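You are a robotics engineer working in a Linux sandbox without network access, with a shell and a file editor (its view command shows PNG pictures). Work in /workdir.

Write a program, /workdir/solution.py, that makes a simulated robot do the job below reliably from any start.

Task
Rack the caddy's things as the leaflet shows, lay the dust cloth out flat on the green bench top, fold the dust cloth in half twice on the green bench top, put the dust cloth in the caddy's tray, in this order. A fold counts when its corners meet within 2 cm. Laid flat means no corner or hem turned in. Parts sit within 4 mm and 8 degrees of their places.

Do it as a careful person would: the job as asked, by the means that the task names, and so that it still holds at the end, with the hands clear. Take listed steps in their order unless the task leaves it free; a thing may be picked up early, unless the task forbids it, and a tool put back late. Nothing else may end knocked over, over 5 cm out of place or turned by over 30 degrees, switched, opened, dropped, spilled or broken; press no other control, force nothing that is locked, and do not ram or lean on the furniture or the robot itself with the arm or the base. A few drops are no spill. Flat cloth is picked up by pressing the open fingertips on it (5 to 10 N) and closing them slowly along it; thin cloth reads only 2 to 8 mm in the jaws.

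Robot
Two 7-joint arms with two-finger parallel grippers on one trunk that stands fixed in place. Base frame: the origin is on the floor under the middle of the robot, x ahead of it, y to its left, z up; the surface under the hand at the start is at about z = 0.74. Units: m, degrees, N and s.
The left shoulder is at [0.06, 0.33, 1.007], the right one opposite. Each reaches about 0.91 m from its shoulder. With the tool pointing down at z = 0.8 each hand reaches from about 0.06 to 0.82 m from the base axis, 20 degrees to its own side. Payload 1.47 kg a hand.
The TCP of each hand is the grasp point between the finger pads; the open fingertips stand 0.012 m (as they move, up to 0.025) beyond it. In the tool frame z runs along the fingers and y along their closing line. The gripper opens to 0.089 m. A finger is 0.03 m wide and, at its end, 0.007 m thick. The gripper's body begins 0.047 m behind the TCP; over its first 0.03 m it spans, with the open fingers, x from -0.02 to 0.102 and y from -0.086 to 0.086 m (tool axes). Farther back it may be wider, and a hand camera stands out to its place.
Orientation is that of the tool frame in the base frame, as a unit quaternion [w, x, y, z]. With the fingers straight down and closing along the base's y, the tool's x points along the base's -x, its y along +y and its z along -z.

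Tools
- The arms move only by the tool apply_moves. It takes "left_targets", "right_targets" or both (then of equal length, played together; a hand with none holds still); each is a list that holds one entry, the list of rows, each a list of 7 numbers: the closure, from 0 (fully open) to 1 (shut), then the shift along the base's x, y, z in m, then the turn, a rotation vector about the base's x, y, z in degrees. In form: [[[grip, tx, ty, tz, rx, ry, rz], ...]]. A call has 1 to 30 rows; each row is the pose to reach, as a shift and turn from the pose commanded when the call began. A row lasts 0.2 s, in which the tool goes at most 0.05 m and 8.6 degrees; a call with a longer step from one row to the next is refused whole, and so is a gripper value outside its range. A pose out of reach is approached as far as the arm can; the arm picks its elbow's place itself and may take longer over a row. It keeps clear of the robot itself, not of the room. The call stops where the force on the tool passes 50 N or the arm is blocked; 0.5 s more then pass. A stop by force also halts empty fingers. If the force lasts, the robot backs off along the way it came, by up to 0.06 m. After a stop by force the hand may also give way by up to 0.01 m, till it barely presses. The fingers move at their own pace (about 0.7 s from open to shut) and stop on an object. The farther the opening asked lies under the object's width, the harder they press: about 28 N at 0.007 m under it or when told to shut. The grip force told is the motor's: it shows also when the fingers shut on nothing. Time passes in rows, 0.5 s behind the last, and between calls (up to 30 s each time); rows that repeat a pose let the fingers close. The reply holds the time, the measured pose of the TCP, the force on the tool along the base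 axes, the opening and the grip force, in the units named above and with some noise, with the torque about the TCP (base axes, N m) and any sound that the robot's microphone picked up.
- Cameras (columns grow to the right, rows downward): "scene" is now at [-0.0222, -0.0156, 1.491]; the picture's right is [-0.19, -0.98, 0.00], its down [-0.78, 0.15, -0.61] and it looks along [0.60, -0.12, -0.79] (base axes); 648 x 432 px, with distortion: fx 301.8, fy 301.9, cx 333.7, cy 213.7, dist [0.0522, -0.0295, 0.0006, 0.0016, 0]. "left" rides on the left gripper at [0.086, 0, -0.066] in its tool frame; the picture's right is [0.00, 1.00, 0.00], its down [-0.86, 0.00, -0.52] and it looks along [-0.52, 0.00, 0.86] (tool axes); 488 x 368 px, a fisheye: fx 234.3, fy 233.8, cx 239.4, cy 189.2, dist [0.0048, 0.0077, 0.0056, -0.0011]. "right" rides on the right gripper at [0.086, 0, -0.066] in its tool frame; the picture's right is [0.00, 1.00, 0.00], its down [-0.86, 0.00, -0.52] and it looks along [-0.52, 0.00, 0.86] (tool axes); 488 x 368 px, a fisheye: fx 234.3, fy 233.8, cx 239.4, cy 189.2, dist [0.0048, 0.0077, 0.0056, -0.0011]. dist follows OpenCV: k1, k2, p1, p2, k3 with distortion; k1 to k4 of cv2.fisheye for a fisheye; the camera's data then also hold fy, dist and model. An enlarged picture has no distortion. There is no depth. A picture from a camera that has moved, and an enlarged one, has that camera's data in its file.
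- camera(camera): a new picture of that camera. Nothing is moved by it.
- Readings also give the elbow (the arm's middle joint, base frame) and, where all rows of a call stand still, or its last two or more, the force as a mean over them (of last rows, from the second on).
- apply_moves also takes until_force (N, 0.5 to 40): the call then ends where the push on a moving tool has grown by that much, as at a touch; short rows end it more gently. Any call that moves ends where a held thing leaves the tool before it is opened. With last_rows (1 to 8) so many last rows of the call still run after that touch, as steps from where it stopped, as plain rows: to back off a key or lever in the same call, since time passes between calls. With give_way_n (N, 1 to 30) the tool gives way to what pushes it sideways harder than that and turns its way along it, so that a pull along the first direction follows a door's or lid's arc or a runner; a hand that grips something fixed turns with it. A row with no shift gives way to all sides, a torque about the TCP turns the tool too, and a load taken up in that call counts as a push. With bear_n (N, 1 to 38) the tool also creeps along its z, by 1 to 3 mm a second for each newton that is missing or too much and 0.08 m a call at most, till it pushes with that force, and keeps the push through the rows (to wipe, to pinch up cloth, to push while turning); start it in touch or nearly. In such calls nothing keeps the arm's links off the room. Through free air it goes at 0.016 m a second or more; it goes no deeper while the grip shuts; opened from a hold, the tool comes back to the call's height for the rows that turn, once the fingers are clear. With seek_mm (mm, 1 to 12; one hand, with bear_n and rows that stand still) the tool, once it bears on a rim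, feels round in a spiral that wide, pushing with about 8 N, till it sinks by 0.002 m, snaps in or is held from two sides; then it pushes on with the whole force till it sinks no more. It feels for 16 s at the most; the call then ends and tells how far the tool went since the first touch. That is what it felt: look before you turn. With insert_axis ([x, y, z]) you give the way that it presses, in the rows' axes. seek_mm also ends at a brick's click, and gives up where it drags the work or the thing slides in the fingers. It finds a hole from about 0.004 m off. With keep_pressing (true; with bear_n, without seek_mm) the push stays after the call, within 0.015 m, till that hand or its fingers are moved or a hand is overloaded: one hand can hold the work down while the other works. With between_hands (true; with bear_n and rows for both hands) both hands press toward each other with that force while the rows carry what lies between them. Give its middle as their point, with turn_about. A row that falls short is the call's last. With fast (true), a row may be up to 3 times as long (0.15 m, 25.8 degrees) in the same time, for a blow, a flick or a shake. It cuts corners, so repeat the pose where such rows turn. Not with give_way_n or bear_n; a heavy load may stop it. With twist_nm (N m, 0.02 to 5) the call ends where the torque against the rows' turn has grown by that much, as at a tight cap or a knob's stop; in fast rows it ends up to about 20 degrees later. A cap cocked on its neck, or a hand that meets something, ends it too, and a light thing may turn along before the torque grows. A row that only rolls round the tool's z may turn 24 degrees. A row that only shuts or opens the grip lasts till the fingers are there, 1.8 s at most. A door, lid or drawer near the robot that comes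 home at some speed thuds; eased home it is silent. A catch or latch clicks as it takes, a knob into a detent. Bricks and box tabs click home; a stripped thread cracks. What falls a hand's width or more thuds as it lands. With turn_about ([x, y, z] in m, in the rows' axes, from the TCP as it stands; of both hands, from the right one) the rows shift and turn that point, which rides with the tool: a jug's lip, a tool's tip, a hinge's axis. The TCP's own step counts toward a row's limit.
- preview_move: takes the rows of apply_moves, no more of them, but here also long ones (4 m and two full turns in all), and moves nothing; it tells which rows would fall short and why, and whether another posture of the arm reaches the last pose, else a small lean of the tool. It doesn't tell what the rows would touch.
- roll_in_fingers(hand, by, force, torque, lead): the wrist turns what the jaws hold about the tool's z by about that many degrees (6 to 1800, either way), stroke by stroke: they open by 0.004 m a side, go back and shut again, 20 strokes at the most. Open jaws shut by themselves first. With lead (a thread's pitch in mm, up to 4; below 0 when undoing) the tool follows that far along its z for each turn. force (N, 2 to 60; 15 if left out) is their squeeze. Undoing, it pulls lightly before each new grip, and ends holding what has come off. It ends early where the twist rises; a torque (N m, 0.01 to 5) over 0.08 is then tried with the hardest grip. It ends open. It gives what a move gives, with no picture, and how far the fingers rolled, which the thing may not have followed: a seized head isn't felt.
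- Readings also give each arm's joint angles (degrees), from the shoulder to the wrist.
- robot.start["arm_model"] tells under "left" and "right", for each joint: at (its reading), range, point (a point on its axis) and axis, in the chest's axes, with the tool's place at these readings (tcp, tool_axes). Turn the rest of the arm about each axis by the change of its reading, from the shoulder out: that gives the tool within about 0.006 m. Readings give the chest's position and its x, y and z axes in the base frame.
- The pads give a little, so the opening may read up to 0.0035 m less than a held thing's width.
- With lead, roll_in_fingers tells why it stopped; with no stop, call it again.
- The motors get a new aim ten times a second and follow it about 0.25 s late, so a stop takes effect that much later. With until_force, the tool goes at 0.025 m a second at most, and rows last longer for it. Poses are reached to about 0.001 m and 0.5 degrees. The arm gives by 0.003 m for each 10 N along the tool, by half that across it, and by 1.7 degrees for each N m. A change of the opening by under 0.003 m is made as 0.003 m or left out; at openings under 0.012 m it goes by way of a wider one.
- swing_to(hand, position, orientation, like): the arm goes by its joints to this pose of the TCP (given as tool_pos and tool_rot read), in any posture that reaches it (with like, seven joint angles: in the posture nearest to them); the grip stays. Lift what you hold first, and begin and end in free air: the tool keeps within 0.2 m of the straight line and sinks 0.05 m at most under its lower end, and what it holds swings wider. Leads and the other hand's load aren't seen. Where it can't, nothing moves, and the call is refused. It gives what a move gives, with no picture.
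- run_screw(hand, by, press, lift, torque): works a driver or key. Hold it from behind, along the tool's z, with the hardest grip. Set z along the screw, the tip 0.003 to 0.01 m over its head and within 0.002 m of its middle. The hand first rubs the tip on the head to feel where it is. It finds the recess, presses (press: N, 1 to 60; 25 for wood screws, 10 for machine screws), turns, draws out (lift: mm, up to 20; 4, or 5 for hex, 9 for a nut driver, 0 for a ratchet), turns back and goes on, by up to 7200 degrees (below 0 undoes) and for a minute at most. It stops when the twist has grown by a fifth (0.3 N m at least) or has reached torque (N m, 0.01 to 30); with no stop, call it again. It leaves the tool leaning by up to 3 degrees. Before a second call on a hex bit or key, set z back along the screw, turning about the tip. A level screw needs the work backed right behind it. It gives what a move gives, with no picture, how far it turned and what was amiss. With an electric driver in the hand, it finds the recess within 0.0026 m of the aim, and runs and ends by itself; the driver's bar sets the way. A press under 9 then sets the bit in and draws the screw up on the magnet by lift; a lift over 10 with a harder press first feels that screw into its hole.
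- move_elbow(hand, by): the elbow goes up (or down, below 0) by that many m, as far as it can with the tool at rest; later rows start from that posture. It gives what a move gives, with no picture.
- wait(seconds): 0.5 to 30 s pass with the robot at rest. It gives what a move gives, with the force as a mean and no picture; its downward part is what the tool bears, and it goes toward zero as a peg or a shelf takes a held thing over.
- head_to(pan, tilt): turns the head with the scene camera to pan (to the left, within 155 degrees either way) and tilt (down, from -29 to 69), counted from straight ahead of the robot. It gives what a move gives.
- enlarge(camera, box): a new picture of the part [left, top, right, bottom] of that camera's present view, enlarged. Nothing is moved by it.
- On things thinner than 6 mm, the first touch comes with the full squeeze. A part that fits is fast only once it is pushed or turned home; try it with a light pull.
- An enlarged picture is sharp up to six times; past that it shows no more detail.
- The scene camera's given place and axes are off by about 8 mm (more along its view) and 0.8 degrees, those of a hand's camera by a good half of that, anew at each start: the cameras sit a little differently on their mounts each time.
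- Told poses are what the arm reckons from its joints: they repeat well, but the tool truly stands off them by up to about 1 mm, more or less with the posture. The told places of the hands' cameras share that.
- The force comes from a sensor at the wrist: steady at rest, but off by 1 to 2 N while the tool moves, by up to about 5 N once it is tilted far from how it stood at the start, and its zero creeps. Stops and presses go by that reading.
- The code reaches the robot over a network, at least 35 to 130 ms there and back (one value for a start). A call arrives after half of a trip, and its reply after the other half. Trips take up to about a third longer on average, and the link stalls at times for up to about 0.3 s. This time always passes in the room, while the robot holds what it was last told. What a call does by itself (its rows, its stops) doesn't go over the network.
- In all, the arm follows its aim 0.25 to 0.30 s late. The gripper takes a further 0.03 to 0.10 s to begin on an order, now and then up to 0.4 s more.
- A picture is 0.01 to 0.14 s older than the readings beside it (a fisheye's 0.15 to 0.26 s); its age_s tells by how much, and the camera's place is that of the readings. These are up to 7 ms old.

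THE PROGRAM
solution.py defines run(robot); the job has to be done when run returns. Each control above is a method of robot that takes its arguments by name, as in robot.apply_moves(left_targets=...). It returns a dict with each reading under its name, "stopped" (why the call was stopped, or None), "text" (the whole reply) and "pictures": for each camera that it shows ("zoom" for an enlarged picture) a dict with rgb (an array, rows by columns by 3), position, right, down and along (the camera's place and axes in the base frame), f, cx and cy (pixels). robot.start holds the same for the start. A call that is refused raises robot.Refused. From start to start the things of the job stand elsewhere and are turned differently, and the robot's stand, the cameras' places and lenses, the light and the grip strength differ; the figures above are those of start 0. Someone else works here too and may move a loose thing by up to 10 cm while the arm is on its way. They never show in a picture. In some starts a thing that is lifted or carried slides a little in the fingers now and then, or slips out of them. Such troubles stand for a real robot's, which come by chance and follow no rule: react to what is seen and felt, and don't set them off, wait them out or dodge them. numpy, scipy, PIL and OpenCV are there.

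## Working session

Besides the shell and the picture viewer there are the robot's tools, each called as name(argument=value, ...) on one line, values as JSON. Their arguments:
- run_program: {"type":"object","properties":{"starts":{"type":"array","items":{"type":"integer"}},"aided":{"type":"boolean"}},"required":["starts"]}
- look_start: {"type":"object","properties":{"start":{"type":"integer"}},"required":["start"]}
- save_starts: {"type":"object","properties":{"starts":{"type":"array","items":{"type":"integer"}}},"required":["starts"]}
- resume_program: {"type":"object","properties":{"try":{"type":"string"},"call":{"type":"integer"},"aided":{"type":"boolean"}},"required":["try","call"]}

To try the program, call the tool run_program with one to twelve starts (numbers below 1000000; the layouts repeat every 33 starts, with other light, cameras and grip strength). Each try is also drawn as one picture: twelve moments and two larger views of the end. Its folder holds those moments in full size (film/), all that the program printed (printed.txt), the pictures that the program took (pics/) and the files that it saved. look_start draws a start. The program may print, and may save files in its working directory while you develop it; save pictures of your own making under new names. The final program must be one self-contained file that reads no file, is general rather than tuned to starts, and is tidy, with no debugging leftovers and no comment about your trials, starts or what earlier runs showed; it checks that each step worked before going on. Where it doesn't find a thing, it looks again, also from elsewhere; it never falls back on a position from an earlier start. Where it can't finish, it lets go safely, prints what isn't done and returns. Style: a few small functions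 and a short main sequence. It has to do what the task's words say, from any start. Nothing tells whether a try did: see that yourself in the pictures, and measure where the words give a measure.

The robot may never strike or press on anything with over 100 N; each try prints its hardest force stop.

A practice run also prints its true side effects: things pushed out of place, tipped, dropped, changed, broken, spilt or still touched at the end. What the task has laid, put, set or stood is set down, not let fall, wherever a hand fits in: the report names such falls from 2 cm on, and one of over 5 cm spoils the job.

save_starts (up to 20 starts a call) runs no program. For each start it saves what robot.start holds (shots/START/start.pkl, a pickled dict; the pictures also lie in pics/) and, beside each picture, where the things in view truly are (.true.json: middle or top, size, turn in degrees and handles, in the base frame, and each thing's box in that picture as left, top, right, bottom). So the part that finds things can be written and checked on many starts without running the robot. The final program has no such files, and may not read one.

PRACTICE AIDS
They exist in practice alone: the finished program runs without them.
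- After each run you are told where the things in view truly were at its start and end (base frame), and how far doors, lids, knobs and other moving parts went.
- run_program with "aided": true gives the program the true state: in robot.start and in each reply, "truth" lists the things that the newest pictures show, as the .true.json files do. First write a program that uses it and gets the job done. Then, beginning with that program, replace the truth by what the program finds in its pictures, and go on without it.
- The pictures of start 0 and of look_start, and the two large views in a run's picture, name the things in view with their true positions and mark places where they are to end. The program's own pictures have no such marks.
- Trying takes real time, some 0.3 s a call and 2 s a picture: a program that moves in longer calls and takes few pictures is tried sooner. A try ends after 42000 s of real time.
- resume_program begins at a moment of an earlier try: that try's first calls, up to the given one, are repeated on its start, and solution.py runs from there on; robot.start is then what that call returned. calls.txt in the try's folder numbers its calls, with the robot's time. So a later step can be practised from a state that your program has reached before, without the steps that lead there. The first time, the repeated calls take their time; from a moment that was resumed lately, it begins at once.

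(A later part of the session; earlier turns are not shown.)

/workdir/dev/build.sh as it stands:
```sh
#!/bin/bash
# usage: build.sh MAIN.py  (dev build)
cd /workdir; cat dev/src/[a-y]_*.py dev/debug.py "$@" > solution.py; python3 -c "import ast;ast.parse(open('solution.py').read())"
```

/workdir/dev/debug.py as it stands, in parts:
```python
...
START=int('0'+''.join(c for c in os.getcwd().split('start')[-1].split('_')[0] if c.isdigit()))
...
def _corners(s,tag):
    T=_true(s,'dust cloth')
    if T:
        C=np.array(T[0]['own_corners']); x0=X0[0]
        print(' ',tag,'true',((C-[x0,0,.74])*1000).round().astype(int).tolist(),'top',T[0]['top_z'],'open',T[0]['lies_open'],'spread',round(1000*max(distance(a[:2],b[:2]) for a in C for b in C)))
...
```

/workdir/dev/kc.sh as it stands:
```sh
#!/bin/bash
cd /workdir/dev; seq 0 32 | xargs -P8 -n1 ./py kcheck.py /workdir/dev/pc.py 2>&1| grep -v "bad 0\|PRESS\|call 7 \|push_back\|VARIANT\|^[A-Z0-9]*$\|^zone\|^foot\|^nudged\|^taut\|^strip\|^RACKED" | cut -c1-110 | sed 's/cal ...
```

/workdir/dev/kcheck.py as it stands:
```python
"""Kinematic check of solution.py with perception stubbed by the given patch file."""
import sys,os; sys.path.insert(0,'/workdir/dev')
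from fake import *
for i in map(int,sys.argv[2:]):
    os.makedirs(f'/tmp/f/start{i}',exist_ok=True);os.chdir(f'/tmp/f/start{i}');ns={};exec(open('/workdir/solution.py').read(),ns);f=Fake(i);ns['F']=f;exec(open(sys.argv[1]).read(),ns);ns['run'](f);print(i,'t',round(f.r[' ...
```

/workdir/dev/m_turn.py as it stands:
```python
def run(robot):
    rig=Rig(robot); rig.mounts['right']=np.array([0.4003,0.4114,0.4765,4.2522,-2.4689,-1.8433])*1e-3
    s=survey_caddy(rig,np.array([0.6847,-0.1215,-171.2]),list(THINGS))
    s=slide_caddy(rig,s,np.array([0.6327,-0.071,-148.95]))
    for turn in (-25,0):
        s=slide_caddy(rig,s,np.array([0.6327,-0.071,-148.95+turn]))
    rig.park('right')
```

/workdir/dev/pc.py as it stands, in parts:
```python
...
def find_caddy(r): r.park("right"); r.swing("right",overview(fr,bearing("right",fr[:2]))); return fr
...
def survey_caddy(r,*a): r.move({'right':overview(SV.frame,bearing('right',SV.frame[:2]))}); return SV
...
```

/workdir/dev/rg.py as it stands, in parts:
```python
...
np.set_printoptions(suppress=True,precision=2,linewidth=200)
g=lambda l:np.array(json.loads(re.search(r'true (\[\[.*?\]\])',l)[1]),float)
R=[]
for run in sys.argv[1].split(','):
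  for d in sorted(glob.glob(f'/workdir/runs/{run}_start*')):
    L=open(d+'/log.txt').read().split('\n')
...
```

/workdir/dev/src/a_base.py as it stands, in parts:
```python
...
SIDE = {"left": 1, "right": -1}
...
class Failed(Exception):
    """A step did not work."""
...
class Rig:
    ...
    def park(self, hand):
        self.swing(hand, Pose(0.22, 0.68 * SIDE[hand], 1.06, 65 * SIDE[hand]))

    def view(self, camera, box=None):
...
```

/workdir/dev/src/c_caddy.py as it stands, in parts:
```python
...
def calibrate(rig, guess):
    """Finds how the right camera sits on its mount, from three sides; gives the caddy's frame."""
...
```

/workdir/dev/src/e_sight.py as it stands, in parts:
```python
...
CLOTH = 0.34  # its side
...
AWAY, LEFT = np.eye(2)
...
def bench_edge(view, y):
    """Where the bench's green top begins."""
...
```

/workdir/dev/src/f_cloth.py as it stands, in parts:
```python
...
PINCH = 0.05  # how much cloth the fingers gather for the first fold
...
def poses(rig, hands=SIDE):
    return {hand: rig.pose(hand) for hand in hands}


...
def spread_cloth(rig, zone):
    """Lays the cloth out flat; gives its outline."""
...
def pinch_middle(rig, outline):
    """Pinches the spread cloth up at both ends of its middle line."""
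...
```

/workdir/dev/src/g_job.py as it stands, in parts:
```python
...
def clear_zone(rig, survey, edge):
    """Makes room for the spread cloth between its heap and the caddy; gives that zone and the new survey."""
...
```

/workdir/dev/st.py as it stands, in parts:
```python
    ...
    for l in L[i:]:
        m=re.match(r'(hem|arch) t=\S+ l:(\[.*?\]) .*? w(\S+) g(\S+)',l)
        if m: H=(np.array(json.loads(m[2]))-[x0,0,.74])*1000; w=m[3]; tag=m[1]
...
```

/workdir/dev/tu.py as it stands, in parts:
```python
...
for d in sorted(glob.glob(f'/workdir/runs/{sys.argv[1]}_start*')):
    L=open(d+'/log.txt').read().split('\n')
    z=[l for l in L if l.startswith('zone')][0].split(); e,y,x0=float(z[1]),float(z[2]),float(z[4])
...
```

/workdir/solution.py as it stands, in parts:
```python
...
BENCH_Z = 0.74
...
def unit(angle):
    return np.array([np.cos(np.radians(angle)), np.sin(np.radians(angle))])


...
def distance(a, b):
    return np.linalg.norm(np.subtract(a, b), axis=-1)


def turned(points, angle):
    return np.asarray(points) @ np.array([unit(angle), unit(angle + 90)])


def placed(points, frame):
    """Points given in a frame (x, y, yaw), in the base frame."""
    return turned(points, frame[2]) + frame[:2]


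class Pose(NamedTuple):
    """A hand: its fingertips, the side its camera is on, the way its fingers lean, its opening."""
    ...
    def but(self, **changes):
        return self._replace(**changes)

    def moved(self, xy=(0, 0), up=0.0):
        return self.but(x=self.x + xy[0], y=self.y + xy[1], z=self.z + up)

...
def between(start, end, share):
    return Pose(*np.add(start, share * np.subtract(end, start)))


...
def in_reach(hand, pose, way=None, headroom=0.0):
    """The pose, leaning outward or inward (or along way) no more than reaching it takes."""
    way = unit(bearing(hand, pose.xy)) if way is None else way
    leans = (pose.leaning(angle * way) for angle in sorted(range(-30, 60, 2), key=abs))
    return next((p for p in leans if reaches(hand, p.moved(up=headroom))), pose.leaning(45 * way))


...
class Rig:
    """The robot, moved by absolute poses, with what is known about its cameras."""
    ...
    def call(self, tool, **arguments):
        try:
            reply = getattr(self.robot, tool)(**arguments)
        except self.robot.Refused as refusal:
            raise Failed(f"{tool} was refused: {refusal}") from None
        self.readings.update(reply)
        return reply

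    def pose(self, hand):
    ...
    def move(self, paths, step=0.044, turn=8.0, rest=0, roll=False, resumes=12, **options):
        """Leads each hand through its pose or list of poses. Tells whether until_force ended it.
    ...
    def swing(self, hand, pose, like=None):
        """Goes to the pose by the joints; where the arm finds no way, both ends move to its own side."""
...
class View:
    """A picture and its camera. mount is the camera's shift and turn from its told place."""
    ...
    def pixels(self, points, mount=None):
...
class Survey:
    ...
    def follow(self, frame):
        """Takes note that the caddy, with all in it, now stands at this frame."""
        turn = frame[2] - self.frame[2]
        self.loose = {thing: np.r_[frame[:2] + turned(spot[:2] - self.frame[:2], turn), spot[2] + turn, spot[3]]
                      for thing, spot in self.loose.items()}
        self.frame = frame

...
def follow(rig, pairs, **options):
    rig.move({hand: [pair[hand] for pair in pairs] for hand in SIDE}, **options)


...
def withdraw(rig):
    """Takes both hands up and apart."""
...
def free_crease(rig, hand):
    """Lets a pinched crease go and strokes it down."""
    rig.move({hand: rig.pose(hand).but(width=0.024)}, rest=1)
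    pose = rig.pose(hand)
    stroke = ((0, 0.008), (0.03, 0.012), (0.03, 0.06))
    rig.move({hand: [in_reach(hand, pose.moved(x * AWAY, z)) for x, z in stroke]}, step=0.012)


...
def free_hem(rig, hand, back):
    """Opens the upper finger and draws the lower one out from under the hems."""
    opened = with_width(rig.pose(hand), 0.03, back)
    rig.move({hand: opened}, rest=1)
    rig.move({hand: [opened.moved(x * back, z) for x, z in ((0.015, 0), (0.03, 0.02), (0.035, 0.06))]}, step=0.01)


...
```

View /tmp/a.png

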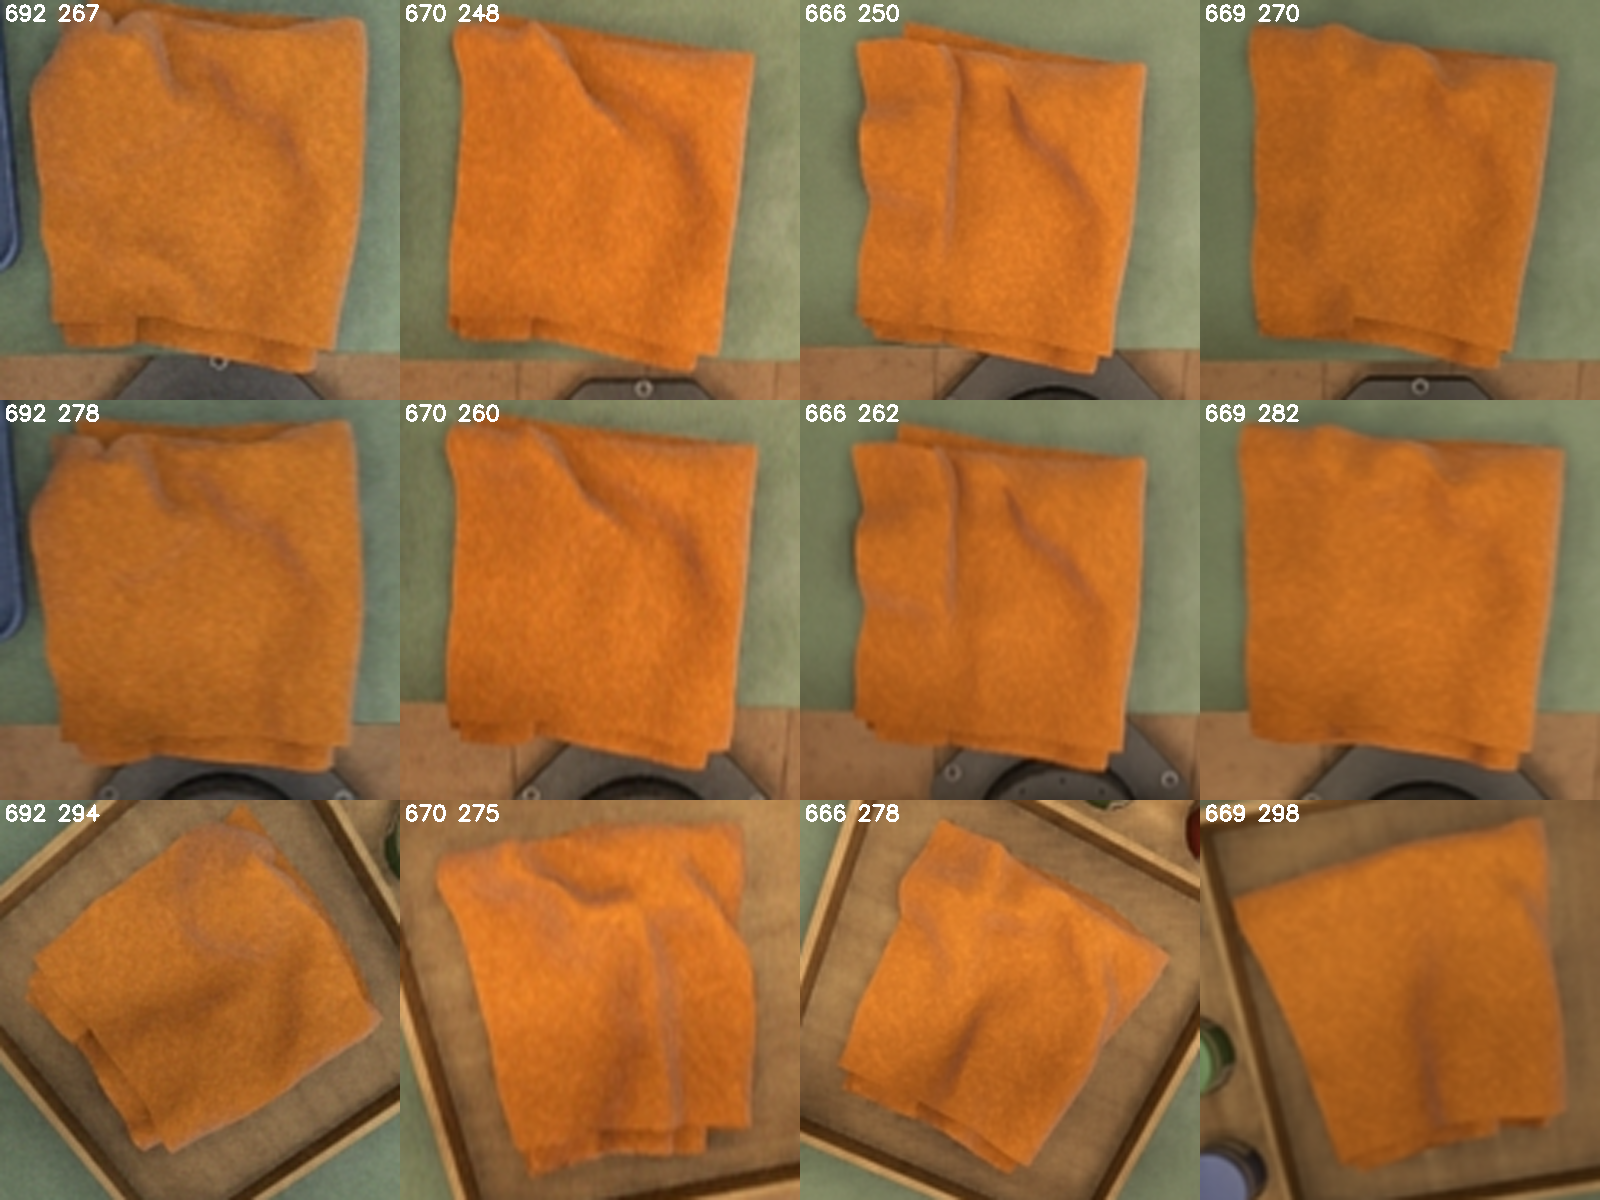

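```bash
cd /workdir; cat > dev/sd.py <<'E'
"""sd.py RUNS: c2,c3,c0 from c1 at strip / held / released / tray"""
import sys,glob,re,json,numpy as np
np.set_printoptions(suppress=True,precision=1,linewidth=200)
g=lambda l:np.array(json.loads(re.search(r'true (\[\[.*?\]\])',l)[1]),float)
f=lambda v:'%3d,%3d'%tuple(np.round(v[:2]))
R={}
for run in sys.argv[1].split(','):
  for d in sorted(glob.glob(f'/workdir/runs/{run}_start*')):
    L=open(d+'/log.txt').read().split('\n')
    if 'FOLD2' not in L: continue
    S=g([l for l in L if 'peek true' in l][0]); H=g([l for l in L if 'K s1' in l][0]); F=g([l for l in L[:L.index('FOLD2')] if ' true [[' in l][-1])
    hem=[l for l in L if l.startswith('hem')][0]; p=np.array(json.loads(re.search(r'l:(\[.*?\])',hem)[1]))*1000; lean=json.loads(re.search(r'\] (\[.*?\])',hem)[1])[1]
    x0=float([l for l in L if l.startswith('zone')][0].split()[4])*1000; p-=[x0,0,740]
    row=np.r_[(S[2]-p)[:2],(S[3]-p)[:2],(H[1]-S[1])[:2],(H[2]-S[1]),(H[3]-S[1]),(F[1]-H[1])[:2],(F[2]-H[2])[:2],(F[3]-H[3])[:2],(F[2]-F[1])[:2],(F[3]-F[1])[:2],(F[0]-F[1])[:2]]
    R.setdefault(run+L[0][8:]*('-v' in sys.argv),[]).append(row)
    if '-q' not in sys.argv: print(d[-4:],L[0][8:],'lean%2d'%lean,'hold',f(row[0:]),f(row[2:]),'|slide',f(row[4:]),'|held',f(row[6:]),'z%d'%row[8],f(row[9:]),'z%d'%row[11],'|rel c1',f(row[12:]),'c2',f(row[14:]),'c3',f(row[16:]),'|F',f(row[18:]),f(row[20:]),f(row[22:]))
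for k,A in R.items():
  A=np.array(A); print(k,len(A))
  for n,a,b in (('hold',0,4),('slide',4,6),('held',6,12),('release',12,18),('F',18,24)): print('  ',n,A[:,a:b].mean(0),'sd',A[:,a:b].std(0,ddof=1))
E
dev/py sd.py 052,050
```

```text
1089 l lean49 hold -24,-18 -21,-14 |slide   1,  1 |held  11, -7 z37  16, -5 z33 |rel c1   1,  0 c2 -17,  7 c3 -14,  3 |F  -8, -1   0, -3   2, 10
1091 m lean43 hold -25,-18 -23,-16 |slide   1,  1 |held   8,-10 z38  13, -6 z34 |rel c1  -1,  0 c2 -18,  8 c3 -13,  7 |F -10, -3   0,  0   1,  8
1093 n lean51 hold -28,-17 -24,-18 |slide   0,  0 |held   9,-12 z41  17, -5 z36 |rel c1  -1, -1 c2 -17,  4 c3 -12,  6 |F  -7, -7   6,  2   2,  7
1096 o lean51 hold -25,-17 -26,-12 |slide   7,  4 |held  12,-11 z36  16, -9 z34 |rel c1  -5,  0 c2 -18,  2 c3 -14,  9 |F  -8,-13   0, -4   3, 10
1099 l lean51 hold -29,-19 -29,-13 |slide   1,  1 |held  10,-10 z40  15, -9 z36 |rel c1  -1,  0 c2 -17, 10 c3 -14,  9 |F  -7, -1   1, -1   3, 10
1101 m lean45 hold -26,-18 -21,-14 |slide   0, -3 |held  10, -8 z38  17, -7 z31 |rel c1  -1,  0 c2 -17,  2 c3 -12,  4 |F  -6, -3   6,  0   5, 10
1103 n lean28 hold -29,-18 -26,-14 |slide   0, -1 |held  14,-14 z45  19,-11 z40 |rel c1  -3, -1 c2 -24, 13 c3 -17, 10 |F  -7,  1   5,  1   1, 10
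1105 o lean51 hold -27,-17 -25,-15 |slide   2,  2 |held  10,-13 z40  16, -9 z35 |rel c1  -1,  0 c2 -16,  5 c3 -11,  7 |F  -7,-10   4, -4   2,  9
1108 l lean51 hold -26,-20 -20,-18 |slide   0,  0 |held   9, -4 z38  17, -4 z30 |rel c1   0,  0 c2 -15,  5 c3 -11, 10 |F  -6,  1   6,  6   2,  8
1111 m lean52 hold -27,-19 -27,-15 |slide  -2, -2 |held  15, -7 z32  18, -5 z30 |rel c1   0,  0 c2 -15,  5 c3 -13,  5 |F   2,  0   7,  2   4, 10
1116 n lean51 hold -27,-16 -22,-19 |slide   1,  0 |held   8, -9 z36  16, -2 z30 |rel c1   0,  0 c2 -15,  4 c3 -11,  6 |F  -8, -5   4,  4  -1,  6
1038 f lean51 hold -27,-18 -27,-14 |slide   0,  0 |held   8,-11 z39  11,-10 z37 |rel c1  -2,  0 c2 -19,  7 c3 -15,  9 |F  -9, -4  -2, -1   3, 10
1048 f lean51 hold -28,-21 -23,-20 |slide  -5, -9 |held  12, -2 z38  19,  0 z31 |rel c1   0,  2 c2 -17,  4 c3 -13,  5 |F   0,  9  11, 12   1, 11
1057 f lean51 hold -32,-19 -30,-15 |slide   1,  0 |held  10,-11 z40  15, -9 z37 |rel c1  -1,  0 c2 -17,  8 c3 -14,  8 |F  -7, -3   1, -1   4,  9
1059 f lean51 hold -29,-19 -31,-18 |slide   0, -1 |held   8,-10 z41  11, -6 z40 |rel c1  -2,  0 c2 -17,  5 c3 -15, 10 |F  -7, -4  -2,  5   2,  8
1062 f lean51 hold -26,-22 -27,-20 |slide   3, -2 |held  13,  0 z38  16,  3 z38 |rel c1  -1,  0 c2 -17, 13 c3 -16, 11 |F  -6, 15  -2, 16   2, 10
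1064 f lean51 hold -28,-19 -29,-16 |slide   0,  0 |held  12, -8 z37  16, -5 z34 |rel c1  -3,  0 c2 -17,  4 c3 -14,  7 |F  -2, -4   5,  2   3, 10
1067 f lean39 hold -22,-22 -10,-25 |slide   0, -5 |held  14, -5 z32  26,  3 z21 |rel c1  -1,  0 c2 -14,  8 c3  -7,  4 |F   1,  8  20, 12   2,  5
1069 f lean51 hold -22,-20 -23,-18 |slide   2,  2 |held  14,-10 z36  18, -6 z34 |rel c1  -1,  0 c2 -16,  3 c3 -13,  5 |F  -3, -9   4, -3   0,  7
1073 f lean51 hold -24,-22 -23,-21 |slide  -2, -5 |held  14, -1 z36  19,  3 z33 |rel c1  -1,  0 c2 -18,  1 c3 -15,  3 |F  -1,  5   7, 11   3, 10
1076 f lean51 hold -27,-19 -25,-17 |slide   0, -1 |held   8, -9 z40  14, -6 z35 |rel c1  -2,  0 c2 -17,  7 c3 -14,  8 |F  -7, -1   2,  3   0,  9
1082 f lean51 hold -28,-21 -26,-14 |slide  -4, -2 |held   9, -6 z38  13, -7 z35 |rel c1  -2, -1 c2 -18,  9 c3 -16,  8 |F  -3,  6   3,  4   5, 10
1086 f lean51 hold -29,-21 -27,-14 |slide  -4, -5 |held  10, -8 z42  15, -9 z38 |rel c1  -4,  0 c2 -18, 12 c3 -16, 10 |F   0,  9   7,  6   4, 11
052 11
   hold [-26.7 -17.9 -24.1 -15.3] sd [1.7 1.1 2.9 2.2]
   slide [1.  0.3] sd [2.2 1.9]
   held [10.5 -9.5 38.3 16.4 -6.5 33.5] sd [2.3 2.9 3.3 1.6 2.7 3.2]
   release [ -1.1  -0.2 -17.2   5.9 -12.9   6.9] sd [1.6 0.4 2.5 3.4 1.8 2.4]
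   F [-6.5 -3.7  3.5  0.3  2.2  8.9] sd [3.  4.6 2.8 3.2 1.6 1.4]
050 12
   hold [-26.7 -20.2 -25.  -17.7] sd [2.8 1.4 5.2 3.4]
   slide [-0.8 -2.3] sd [2.5 3.1]
   held [11.  -6.8 38.1 16.1 -4.1 34.4] sd [2.4 3.9 2.7 4.1 5.  4.9]
   release [ -1.7   0.1 -17.1   6.8 -14.    7.3] sd [1.1 0.7 1.2 3.6 2.4 2.6]
   F [-3.7  2.2  4.5  5.5  2.4  9.2] sd [3.4 7.3 6.3 6.1 1.6 1.7]
```

```bash
cd /workdir; for f in dev/f_cloth_019.py dev/f_cloth_021.py dev/f_cloth_025.py dev/cl1.py dev/cl2.py dev/cl3.py dev/cl4.py dev/m_029.py dev/m_034.py dev/m_035.py dev/m_036.py dev/m_037.py dev/m_044.py dev/m_045.py dev/m_048.py dev/m_049.py dev/m_turn.py; do echo "== $f: $(grep -o '^def [a-z_0-9]*' $f | cut -c5- | tr '\n' ' ')"; done; grep -h -A1 "^def fold" dev/f_cloth_0*.py dev/cl*.py | grep '"""' | sort | uniq -c; cat dev/m_cloth.py; ls runs | sed 's/_start.*//' | uniq -c | awk '{printf "%s:%s ",$2,$1}'
```

```text
== dev/f_cloth_019.py: finger_end with_width poses check_cloth_held withdraw look_down see_cloth pressing touch_down pinch corner_holds hang_and_lay draw_in spread_cloth fold_once free_crease grip_hem free_hem fold_again push_to_edge lift_packet lay_packet 
== dev/f_cloth_021.py: finger_end with_width poses check_cloth_held withdraw look_down see_cloth pressing touch_down pinch push_back_leaflet corner_holds hang_and_lay draw_in spread_cloth fold_once free_crease grip_hem free_hem fold_again push_to_edge lift_packet lay_packet 
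== dev/f_cloth_025.py: finger_end with_width poses check_cloth_held withdraw look_down see_cloth see_packet pressing touch_down pinch push_back_leaflet corner_holds hang_and_lay draw_in spread_cloth fold_once free_crease grip_hem free_hem fold_again even_up push_to_edge lift_packet lay_packet 
== dev/cl1.py:  tip at_tip tip_pose reach held pinch grab look aside goto corner_pose spread from_tray relay order lay fold1 fold2 carry 
== dev/cl2.py:  tip at_tip tip_pose reach held touch pinch grab ground look outline sides spreadof aside goto corner_pose spread from_tray relay order lay fold1 fold2 carry probe 
== dev/cl3.py:  tip at_tip tip_pose reach held touch pinch grab ground look outline sides spreadof aside goto corner_pose spread from_tray relay order lay fold1 tipz unpinch squeeze fold2 lay1 nose carry 
== dev/cl4.py: look pair least_lean shift now squeeze2 lay2 report fold2 regrip nudge enter fold1 classic fold1 solo solo_lean classic1 by_hem mid_edge 
== dev/m_029.py: fold_again lay_packet 
== dev/m_034.py: look fold_again grip_hem check_cloth_held 
== dev/m_035.py: fit_caddy 
== dev/m_036.py: look follow grip_hem free_hem check_cloth_held 
== dev/m_037.py: look follow grip_hem free_hem check_cloth_held spread_cloth fold_once 
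== dev/m_044.py: look grip_hem free_hem check_cloth_held 
== dev/m_045.py: look grip_hem free_hem check_cloth_held free_crease 
== dev/m_048.py: look fold_again grip_hem check_cloth_held 
== dev/m_049.py: look fold_again grip_hem check_cloth_held do_job 
== dev/m_turn.py: run 
      1     """Folds the strip's right end onto its left; hem and crease are its corners, from right to left."""
      6     """Lifts the cloth by its middle line and lays it away from the robot, the right corners jutting over the edge.
      1     """Lifts the cloth by its middle line and lays it away from the robot, the right corners jutting over the edge."""
      1     """Lifts the cloth by its middle line and lays it to the left, its near end jutting over the edge."""
      1     """Takes the strip by its near end, draws it up over the edge, and folds that end back onto the other."""
      6     """Turns the right half of the strip over onto its left half, by its hems and its crease."""
VARIANT=START//33%3; INSET=(0.05,0.08)[START//99%2]
def run(robot):
    rig=begin(robot); note('VARIANT',VARIANT,'INSET',INSET)
    try:
        rig.park('left'); rig.call('head_to',pan=0,tilt=50); X0[0]=rig.true('green bench top')[0]['top'][0]-0.32
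        survey=survey_caddy(rig,calibrate(rig,find_caddy(rig)))
        scene=rig.view('scene'); heap=Outline(scene,(0.62,0.25),0.76); top=placed(CADDY_CORNERS,survey.frame)[:,1].max()
        y=min(heap.rim[:,1].min()-0.215,np.clip(top+0.2,-0.05,0)); need=top-(y-0.2)
        if need>0.012: survey=slide_caddy(rig,survey,survey.frame[:2]-[0,need])
        edge=bench_edge(look_down(rig,np.array([bench_edge(scene,0)+0.15,y])),y); zone=Zone(edge,y); note('zone',edge,y,'true',X0[0])
        heap=Outline(look_down(rig,heap.centre,bearing('right',heap.centre)),heap.centre,0.75)
        note('heap',heap.corner(NEAR,1)-[X0[0],0],heap.corner(NEAR,-1)-[X0[0],0],heap.yaw); _corners(rig,'heap')
        holds=corner_holds(heap,0.7465)
        for h in('right','left'): rig.swing(h,in_reach(h,holds[h].but(z=0.9)))
        outline=spread_cloth(rig,zone,holds); note('FLAT')
        fold_once(rig,zone,outline)
        if VARIANT==2:
            free_crease(rig,['left']); rig.move({'left':in_reach('left',rig.pose('left').moved((0,0.08),0.08))}); rig.peek((edge+0.1,y),0.2)
            C=np.array(rig.true('dust cloth')[0]['own_corners']); C=C[np.argsort(C[:,1])]; C[:,0]=np.where(C[:,0]<edge,edge-np.hypot(C[:,0]-edge,C[:,2]-.741),C[:,0])
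            hem=[C[:2,:2].mean(0),C[2:,:2].mean(0)]; crease=[h+0.165*unit(heading(hem[1]-hem[0])-90) for h in hem]
        else:
            free_crease(rig,SIDE); strip=see_cloth(rig,zone,0.742)
            hem,crease=([strip.corner(end,side) for side in(-1,1)] for end in(NEAR,FAR))
        note('FOLD1',(np.array([*hem,*crease])-[X0[0],0]).round(3).tolist())
        fold_again(rig,zone,hem,crease); packet=see_cloth(rig,zone,0.746); note('FOLD2')
        push_to_edge(rig,zone,packet); packet=see_cloth(rig,zone,0.746); note('PUSHED')
        lift_packet(rig,zone,packet); lay_packet(rig,np.array([zone.edge+0.17,zone.y]),0,BENCH_Z); see_cloth(rig,zone,0.746); note('CARRIED')
    except Failed as e: print('FAILED',e); rig.log('fail',SIDE); rig.view('scene'); rig.view('right')
003:1 004:11 005:1 006:1 007:6 008:6 009:6 010:6 011:6 012:6 013:1 014:6 015:12 016:12 017:12 018:12 019:12 020:12 021:12 022:1 023:12 024:12 025:12 026:1 027:12 028:12 029:12 030:4 031:12 032:12 033:12 034:12 035:12 036:12 037:12 038:12 039:1 040:1 041:1 042:1 043:1 044:12 045:12 046:1 047:12 048:12 049:12 050:12 051:12 052:12 053:1 054:12 
```

```bash
cd /workdir; grep -n -A22 "^def fold2" dev/cl3.py | cut -c1-190; grep -n -A14 "^def fold2" dev/cl4.py | cut -c1-190; grep -A16 "^def even_up" dev/f_cloth_025.py; sed -n '/^def do_job/,$p' dev/m_049.py
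```

```text
149:def fold2(g,c,tries,release):
150-    m,a,n,la,ln=sides(outline(g,0.746),unit(90)); print('strip',m.round(3),round(heading(a),1),round(la,3),round(ln,3))
151-    goto(g,right=tip_pose('right',m,0.745,heading(n),tries[0][0]))
152-    for w,force,n_ in tries:
153-        p=tip_pose('right',m,0.745,heading(n),w); got=squeeze(g,p,force,n_)
154-        g.move(right=P(g.at('right'),dz=0.02),step=0.01); print('PINCH2',w,force,n_,got,g.now['right_gripper_width']); g.zoom([*m,0.76],0.11)
155-        if 0.0031<g.now['right_gripper_width']<0.0075: break
156-        g.move(right=P(g.at('right'),dz=-0.018),step=0.01); unpinch(g,'right',w)
157-    else: raise Abort('no two layers')
158-    lay1(g,-a,0.17-w/2,m-a*(0.01-w/2),release,w/2)
159-    if release=='stay': return a
160-    C=look(g,c,'fold2'); print('RESULT fold2',spreadof(C),g.thing('dust cloth')['lies_open']); return a
161-def lay1(g,d,hang,end,release,ridge,drag=0.04):
162-    h='right'; p0=g.at(h); t=tip(p0)[:2]; s0=end-d*(hang+drag)
163-    K=lambda xy,z: reach(h,[*xy,0.74+z],p0[3])
164-    g.move(right=K(t,hang+0.025),step=0.02,turn=6);g.log('up',[h]); g.zoom([*t,0.83],0.14)
165-    g.move(right=[K(s0+d*s,z) for s,z in[(0,hang+0.015),(0.04,hang-0.02),(hang+drag-0.03,0.035),(hang+drag,0.012)]],step=0.02,turn=6); g.zoom([*end,0.76],0.09); g.cloth('down')
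166-    if release=='stay':
167-        g.move(right=P(g.at(h),w=OPEN),hold=4); g.zoom([*end,0.76],0.09); C=g.cloth('stay'); print('RESULT fold2',spreadof(C)); return
168-    g.move(right=P(g.at(h),w=0.03),hold=1)
169-    g.move(right=[P(g.at(h),dz=0.008),P(g.at(h),dxy=d*release,dz=0.012),P(g.at(h),dxy=d*release,dz=0.06)],step=0.012); g.zoom([*end,0.76],0.09)
170-def nose(N,a,n,tilt,w):
171-    t=np.radians(tilt); z=np.r_[a*np.sin(t),-np.cos(t)]; y=np.r_[a*np.cos(t),np.sin(t)]; c=np.array(N)+y*w/2-z*tipz(w)
31:def fold2(g,c,w=0.085,force=7,n=3,stroke=0.04,bias=0,**k):
32-    m,a,e,la,ln=sides(outline(g,0.746),unit(90)); print('strip',m.round(3),round(heading(a),1),round(la,3),round(ln,3))
33-    lean=least_lean(e,(m+a*0.11,0.90),(m-a*0.1,0.8)); ps=pair(m+a*bias,e,0.743,w,lean)
34-    enter(g,ps)
35-    squeeze2(g,ps,force,n); lay2(g,e,lean,-a,0.17-w/2,m-a*0.06,stroke,**k); return report(g,c,'fold2')
36-def regrip(g,c,w=0.065,pin=0.045,force=7,n=8,stroke=0.04,tag='carry',**k):
37-    m,a,e,la,ln=sides(outline(g,0.75),unit(90)); print('packet',m.round(3),round(heading(a),1),round(la,3),round(ln,3))
38-    lean=least_lean(e,(m+a*0.12,0.90),(m-a*0.1,0.85)); inner=m-a*(la/2-pin)
39-    squeeze2(g,pair(inner-a*w/2,e,0.745,w,lean),force,n,a); lay2(g,e,lean,-a,la-pin,inner,stroke,**k); return report(g,c,tag)
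40-def nudge(g,xy,d,far):
41-    h='right'; p=tip_pose(h,xy,0.74,heading(d)+90,0)
42-    g.move(right=[P(p,dz=0.06),P(p,dz=0.01)],step=0.048,turn=8.3); touch(g,[h]); q=P(g.at(h),dz=0.0008)
43-    g.move(right=[q,P(q,dxy=d*far)],step=0.008,hold=1); g.zoom([*xy,0.75],0.06); g.cloth('pushed'); g.move(right=[P(q,dxy=d*(far-0.01)),P(q,dxy=d*(far-0.01),dz=0.06)],step=0.02); C=g.clot
44-    print('RESULT nudge',spreadof(C),np.round((C-C.mean(0))*1000).astype(int).tolist()); return C
45-
def even_up(rig, zone, packet):
    corner = packet.corner(NEAR, 1) + (0.015, -0.02)
    u, v = rig.view("right").pixels(np.r_[corner, 0.745])
    rig.view("right", [int(u - 52), int(v - 39), int(u + 52), int(v + 39)])
    rig.peek(corner, 0.05, 0.745)
    C = np.array(rig.true('dust cloth')[0]['own_corners'])[:, :2]
    shift = C[:3].mean(axis=0) - C[3]; shift[0] = min(shift[0], -0.007); note('drag', shift * 1000)
    hold = in_reach("right", Pose(*C[3] + (0.025, -0.028), BENCH_Z + 0.008, 90, 10, 0, 0), AWAY, 0.06)
    touch_down(rig, {"right": hold}, 0.015)
    rig.move(poses(rig, ["right"]), rest=2, bear_n=DRAG)
    rig.move({"right": rig.pose("right").moved(shift)}, step=0.004, bear_n=DRAG); rig.log('dragged')
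    rig.move({"right": rig.pose("right").moved(up=0.04)}, step=0.015)
    return see_packet(rig, zone)


def push_to_edge(rig, zone, packet):
    """Pushes the folded cloth by its creases till its corners jut over the edge; gives the y of a hold on them."""
def do_job(rig):
    rig.park("left")
    rig.call("head_to", pan=0, tilt=50)
    survey = survey_caddy(rig, calibrate(rig, find_caddy(rig)))
    edge = bench_edge(rig.view("scene"), 0)
    zone, survey = clear_zone(rig, survey, edge)
    fold_twice(rig, zone, spread_cloth(rig, zone))
    grip_hem(rig, "right", draw_to_edge(rig, zone))
    rig.move({"right": rig.pose("right").moved((0.01, 0), 0.04)}, step=0.02); look(rig, 'lifted')
    yield
```

```bash
cd /workdir; for s in 1096 1099; do grep -n -B1 -A9 "camera" runs/052_start$s/calls.txt | tail -62 | head -24 | awk '{sub(/^[0-9]*[-:]/,""); printf "%s:%s:%s ", $1,$2,substr($4,1,3)}'; echo; grep -E "^hem|^zone|^strip" runs/052_start$s/log.txt | cut -c1-80; done
```

```text
197:364.7:cam 198:367.2:app 199:367.3:cam 200:371.9:app 201:373.3:app 202:373.4:cam 203:379.2:swi 204:382.0:app 205:385.0:app 206:387.4:app 207:392.3:app 208:395.7:app 209:395.8:cam 210:397.9:app 211:400.4:app 212:401.4:app 213:404.0:app 214:405.4:app 215:407.3:swi 216:410.4:swi 217:411.8:app 218:414.0:app 219:414.1:enl 220:414.2:cam 
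zone 0.353 -0.05 true 0.351
strip [-0.0071 -0.0339 -7.3336] guess [-0.0069 -0.032  -7.    ] corners [0 0]
hem t=387.4 l:[0.3528, -0.1827, 0.7471] [90.0, 51.0, 0.0] F[2.3, -0.8, 7.1] T[0.
hem t=445.7 r:[0.351, 0.1226, 0.747] [90.0, 52.0, 0.0] F[2.4, 0.6, 7.0] T[-0.14,
194:382.7:cam 195:385.2:app 196:385.3:cam 197:390.0:app 198:391.5:app 199:391.6:cam 200:397.8:swi 201:400.8:app 202:404.1:app 203:406.6:app 204:411.5:app 205:414.8:app 206:414.9:cam 207:416.2:app 208:418.5:app 209:419.6:app 210:422.5:app 211:423.7:app 212:426.7:swi 213:429.7:swi 214:431.2:app 215:433.3:app 216:433.4:enl 217:433.6:cam 
zone 0.403 -0.05 true 0.401
strip [-0.0091 -0.0332 -7.9978] guess [-0.0069 -0.032  -7.    ] corners [0 0]
hem t=406.6 l:[0.4022, -0.1812, 0.7467] [90.0, 51.0, 0.0] F[0.8, -0.1, 4.9] T[0.
hem t=465.8 r:[0.4016, 0.1101, 0.7467] [90.0, 51.0, -0.0] F[0.7, -0.3, 8.2] T[-0
```

```bash
cd /workdir; cat > dev/m_sv.py <<'E'

import os
def zoom(rig,xy,r,z=0.78):
    if not hasattr(rig,'head'): rig.head=View(rig.call('camera',camera='scene')['pictures']['scene'],np.zeros(6))
    X=np.r_[xy,z]; u,v=rig.head.pixels(X); k=302*r/distance(X,rig.head.position)
    rig.call('enlarge',camera='scene',box=[int(max(0,u-1.5*k)),int(max(0,v-k)),int(min(648,u+1.5*k)),int(min(432,v+k))])
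def cs(rig,tag):
    T=[t for t in rig.readings.get('truth',[]) if t['name']=='dust cloth']
    if T: C=np.array(T[0]['own_corners'])*1000; print(tag,(C-C[1]).round().astype(int).tolist())
def side(rig,xy):
    rig.swing('left',Pose(*xy+(0.0,0.0),0.86,170))
    p=Pose(*xy+(0.045,0),0.785,175,42,0); rig.move({'left':[p.but(z=0.83),p]},rest=2); rig.call('enlarge',camera='left',box=[90,80,390,280]); cs(rig,'side')
    rig.move({'left':p.but(z=0.85)})
def run(robot):
    rig=Rig(robot); rig.widths['right']=0; rig.widths['left']=0
    strip=np.array([0.351-0.0071,-0.0339,-7.33]); way=strip[2]
    near, far = rig.pose("left"), rig.pose("right").but(lean_x=0, lean_y=0)
    def mirrored(pose, spring):
        return (*placed(turned(pose.xy - strip[:2], -way) * (1, -1) + spring, strip), BENCH_Z)
    near_goal = Pose(*mirrored(near, (0, 0.001)), 270 + 2 * way, *min(near.lean_x, 38) * unit(2 * way), 0)
    far_goal = Pose(*mirrored(far, (-0.005, -0.006)), far.yaw - 180, width=0)
    def pair(share, turn, *heights):
        left, right = (between(a, b, share).but(z=BENCH_Z + z, yaw=between(a, b, turn).yaw)
                       for a, b, z in zip((near, far), (near_goal, far_goal), heights))
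        slack = 0.012 * np.sin(np.pi * turn)
        return {"left": left, "right": in_reach("right", right.moved(-slack * unit(way)))}
    rise = ((0.02, 0.1, 0.025, 0.025), (0.1, 0.35, 0.065, 0.065), (0.25, 0.6, 0.11, 0.095), (0.5, 0.85, 0.13, 0.115))
    fall = ((0.6, 0.95, 0.126, 0.111), (0.75, 1, 0.108, 0.093), (0.9, 1, 0.072, 0.06), (0.97, 1, 0.048, 0.038),
            (1, 1, 0.034, 0.026), (1, 1, 0.016, 0.016))
    K=rise+fall
    for a,b in ((0,2),(2,3),(3,4),(4,6),(6,7),(7,10)):
        follow(rig,[pair(*k) for k in K[a:b]],step=0.02,roll=True); zoom(rig,strip[:2]+(0.05,0),0.13); cs(rig,b)
    free_crease(rig,'right'); free_hem(rig,'left',-unit(way)); withdraw(rig)
    zoom(rig,strip[:2]+(0.07,0.08),0.1,0.745); cs(rig,'F')
    side(rig,strip[:2]+(0.01,0.09))
E
cat dev/src/[a-y]_*.py dev/m_sv.py > solution.py
```

```text
(no output)
```

resume_program(try="052_start1096", call=206, aided=true)

```text
start 1096: the program ran to its end; ended at 422 s after 26 calls; force stops 0; side effects: none; picture: runs/055_start1096/film.png
truly, at the start (base frame, m): blue tester pot middle [0.424, -0.289, 0.774], turned -80.0 degrees; green tester pot middle [0.568, -0.265, 0.774], turned -80.0 degrees; red tester pot middle [0.592, -0.409, 0.774], turned -80.0 degrees; roller sleeve middle [0.52, -0.421, 0.796], turned -170.0 degrees; roller sleeve middle [0.448, -0.433, 0.796], turned -170.0 degrees; yellow edging tape middle [0.547, -0.342, 0.758], turned -170.0 degrees; purple edging tape middle [0.468, -0.355, 0.758], turned -170.0 degrees; sanding sponge middle [0.496, -0.277, 0.783], turned 100.0 degrees; dust cloth middle [0.6, 0.289, 0.757], its own corners [[0.718, 0.391, 0.745], [0.507, 0.397, 0.745], [0.469, 0.197, 0.755], [0.697, 0.183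, 0.745]], 42% lying open; green bench top top [0.671, -0.02, 0.74], turned -90.0 degrees; caddy's tray top [0.508, -0.349, 0.746], turned -170.0 degrees; paint caddy middle [0.517, -0.405, 0.775], turned -170.0 degrees; cloth tray middle [0.6, 0.287, 0.748], turned -93.0 degrees; leaflet middle [0.808, -0.07, 0.873], turned -95.0 degrees
truly, at the end (base frame, m): blue tester pot middle [0.606, -0.537, 0.774], turned 9.0 degrees; green tester pot middle [0.534, -0.55, 0.774], turned 2.0 degrees; red tester pot middle [0.462, -0.563, 0.774], turned -35.0 degrees; roller sleeve middle [0.455, -0.621, 0.816], turned -171.0 degrees; roller sleeve middle [0.632, -0.59, 0.816], turned -170.0 degrees; yellow edging tape middle [0.579, -0.6, 0.778], turned 162.0 degrees; purple edging tape middle [0.579, -0.6, 0.802], turned -177.0 degrees; sanding sponge middle [0.515, -0.611, 0.783], turned 11.0 degrees; dust cloth middle [0.433, 0.053, 0.746], its own corners [[0.369, 0.147, 0.741], [0.366, 0.137, 0.743], [0.356, 0.125, 0.75], [0.363, 0.134, 0.749]], 27% lying open; green bench top top [0.671, -0.02, 0.74], turned -90.0 degrees; caddy's tray top [0.508, -0.406, 0.746], turned -170.0 degrees; cloth tray middle [0.614, 0.297, 0.748], turned -90.0 degrees; paint caddy middle [0.518, -0.462, 0.775], turned -170.0 degrees; leaflet middle [0.808, -0.07, 0.873], turned -95.0 degrees
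2 [[3, 10, -2], [0, 0, 0], [-23, -292, 86], [-22, -293, 82]]
3 [[5, 9, -2], [0, 0, 0], [-16, -241, 134], [-13, -242, 132]]
4 [[4, 10, -2], [0, 0, 0], [-6, -158, 152], [-2, -157, 150]]
6 [[4, 10, -2], [0, 0, 0], [2, -83, 128], [6, -81, 126]]
7 [[4, 10, -2], [0, 0, 0], [8, -39, 91], [12, -37, 89]]
10 [[3, 10, -2], [0, 0, 0], [2, -14, 36], [6, -12, 34]]
F [[3, 10, -2], [0, 0, 0], [-10, -12, 7], [-3, -3, 6]]
side [[3, 10, -2], [0, 0, 0], [-10, -12, 7], [-3, -3, 6]]
```

```bash
cd /workdir; cat > dev/mz2.py <<'E'
"""mz2.py DIR [cols] [w]: montage of the zoom pictures"""
import sys,cv2,numpy as np,glob
cols=int(sys.argv[2]); w=int(sys.argv[3]); h=w*2//3
T=[]
for p in sorted(glob.glob(f'/workdir/runs/{sys.argv[1]}/pics/*_zoom.png'))[slice(*map(int,sys.argv[4:]) ) if len(sys.argv)>4 else slice(None)]:
    im=cv2.resize(cv2.imread(p),(w,h),interpolation=cv2.INTER_AREA); cv2.putText(im,p[-12:-9],(4,20),0,.7,(255,255,255),2); T.append(im)
while len(T)%cols: T.append(T[0]*0)
cv2.imwrite('/tmp/a.png',np.vstack([np.hstack(T[k:k+cols]) for k in range(0,len(T),cols)]))
E
ls runs/055_start1096/pics | grep zoom.png | tr '\n' ' '; dev/py mz2.py 055_start1096 3 560 -8 100
```

```text
246_zoom.png 248_zoom.png 250_zoom.png 252_zoom.png 254_zoom.png 256_zoom.png 266_zoom.png 269_zoom.png 
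```

View /tmp/a.png

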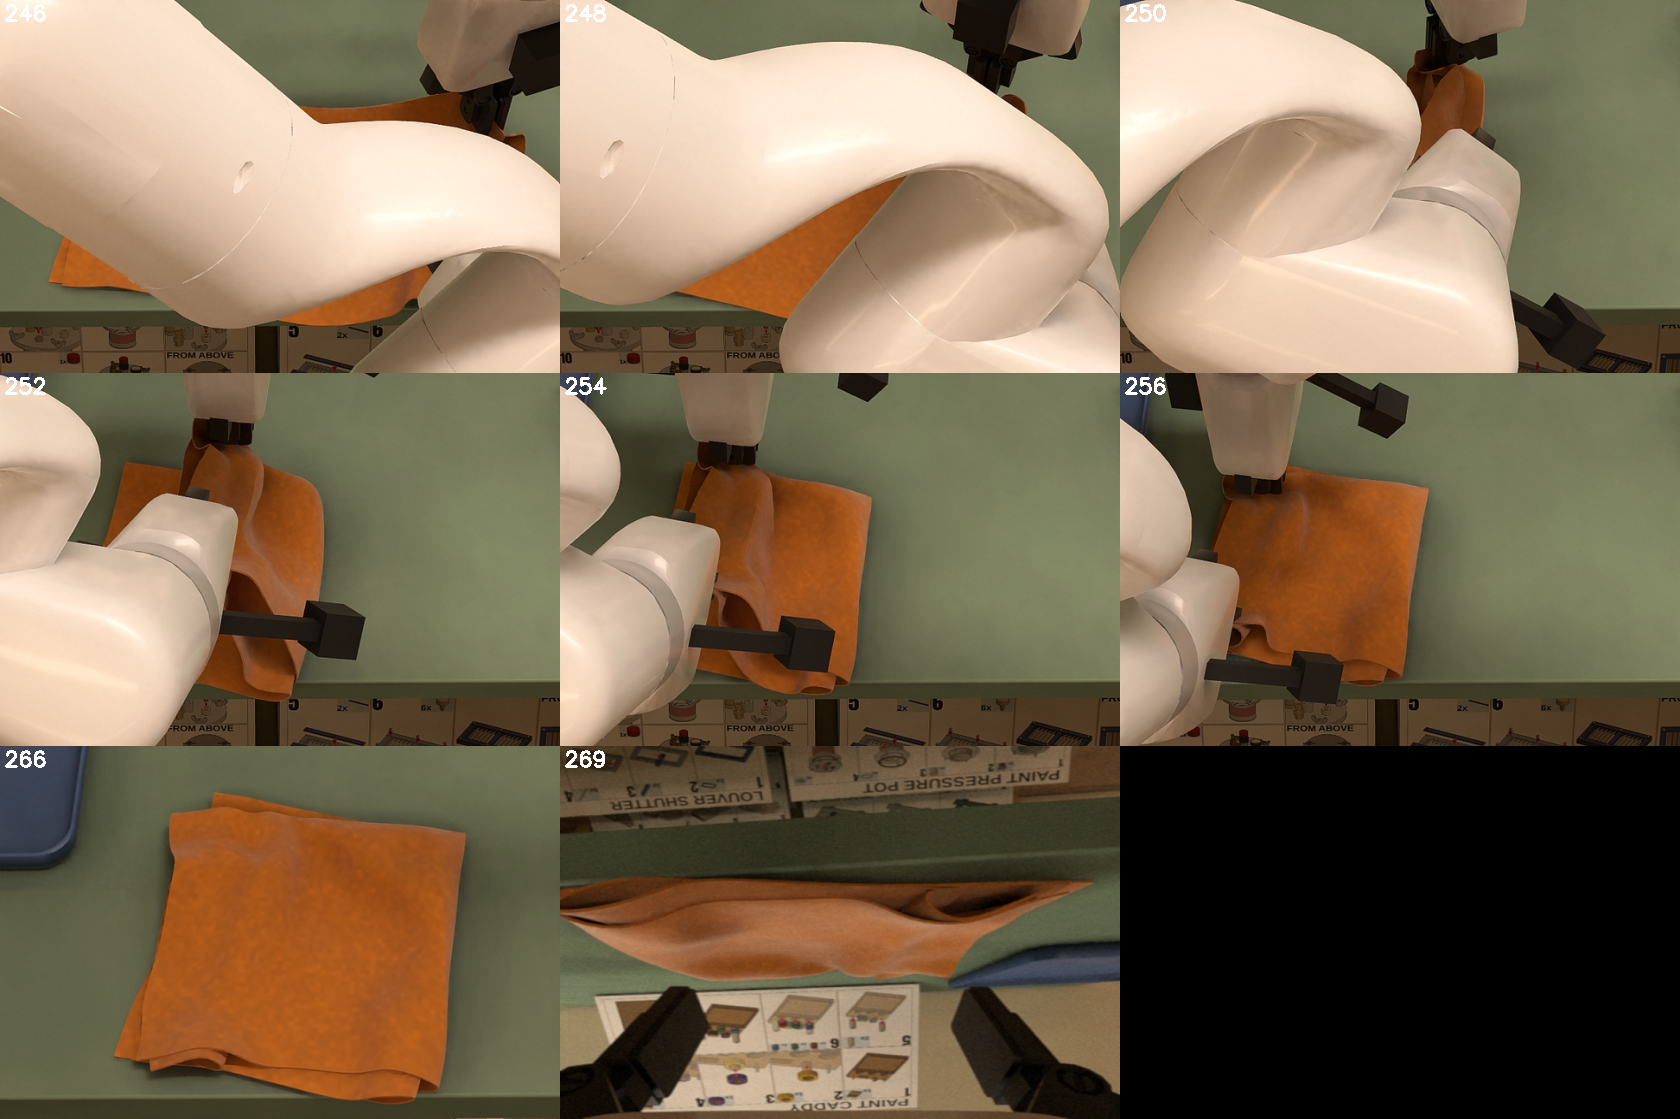

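```bash
cd /workdir; cat > dev/m_056.py <<'E'

VARIANT='lay'
def look(rig,tag):
    rig.call('enlarge',camera='scene',box=[100,100,548,400]); _corners(rig,'K '+tag)
#  name: y offsets and yaws at the five keys
LAYS={'now':((0,0,0,0,0),(0,0,0,-7,-7)),
      'straight':((0,0,0,0,0),(0,0,0,0,0)),
      'natural':((.021,.021,.014,.006,0),(-7,-7,-7,-7,-7)),
      'left20':((-.02,-.02,-.02,0,0),(0,0,0,-7,-7)),
      'right20':((.02,.02,.02,0,0),(0,0,0,-7,-7)),
      'late':((0,0,0,0,0),(0,0,0,0,-7)),
      'lateleft':((-.02,-.02,-.02,-.02,0),(0,0,0,-7,-7)),
      'askew':((0,0,0,0,0),(-7,-7,-7,-7,-7)),
      'earlyleft':((-.03,-.03,0,0,0),(0,0,0,-7,-7))}
def fold_once(rig, zone):
    start, hang = poses(rig), (CLOTH - PINCH) / 2
    half = distance(start["left"].xy, start["right"].xy) / 2
    def pair(x, z, y, yaw):
        middle = (zone.edge + x - 0.007, zone.y+y, yaw)
        return {hand: in_reach(hand, Pose(*placed((0, side * half), middle), BENCH_Z + z, yaw - 90 * side, width=0))
                for hand, side in SIDE.items()}
    names=list(LAYS); k=START%len(names)
    for name in names[k:]+names[:k]:
        ys,yaws=LAYS[name]
        rig.move({hand: in_reach(hand, pose.but(z=BENCH_Z + hang + 0.025)) for hand, pose in poses(rig).items()}, step=0.02)
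        back=0.018*(yaws[0]!=0)
        keys=[pair(x,z,y,a) for (x,z),y,a in zip(((-0.025-back,hang+0.02),(-0.022-back,hang-0.03),(0.03,hang-0.045),(hang-0.045,0.04),(hang,0.012)),ys,yaws)]
        rig.move(keys[0], step=0.025, rest=1)
        follow(rig, keys[1:], step=0.02)
        look(rig,name)
    free_crease(rig,'left'); look(rig,'freed'); rig.move({"left": in_reach("left", rig.pose("left").moved(0.1 * LEFT, 0.1))}); look(rig,'freed')
def do_job(rig):
    rig.park("left")
    rig.call("head_to", pan=0, tilt=50)
    survey = survey_caddy(rig, calibrate(rig, find_caddy(rig)))
    edge = bench_edge(rig.view("scene"), 0)
    zone, survey = clear_zone(rig, survey, edge)
    pinch_middle(rig, spread_cloth(rig, zone)); fold_once(rig,zone)
    raise Failed('end')
    yield
def set_down(rig): pass
E
dev/build.sh dev/m_056.py; timeout 500 dev/kc.sh 30 | tail -5
```

```text
     33 Stopped, because end. Not done: rack the things, lay the cloth flat, fold it twice, put it in the tray, slide 
      3 -
      2 UNREACHABLE  right [0.818 0.1   0.752] 0.01 [ 48. 109. -95.  27.  -2.  20.  19.]
      1 UNREACHABLE  right [0.818 0.1   0.752] 0.01 [ 48. 108. -94.  27.  -4.  20.  20.]
```

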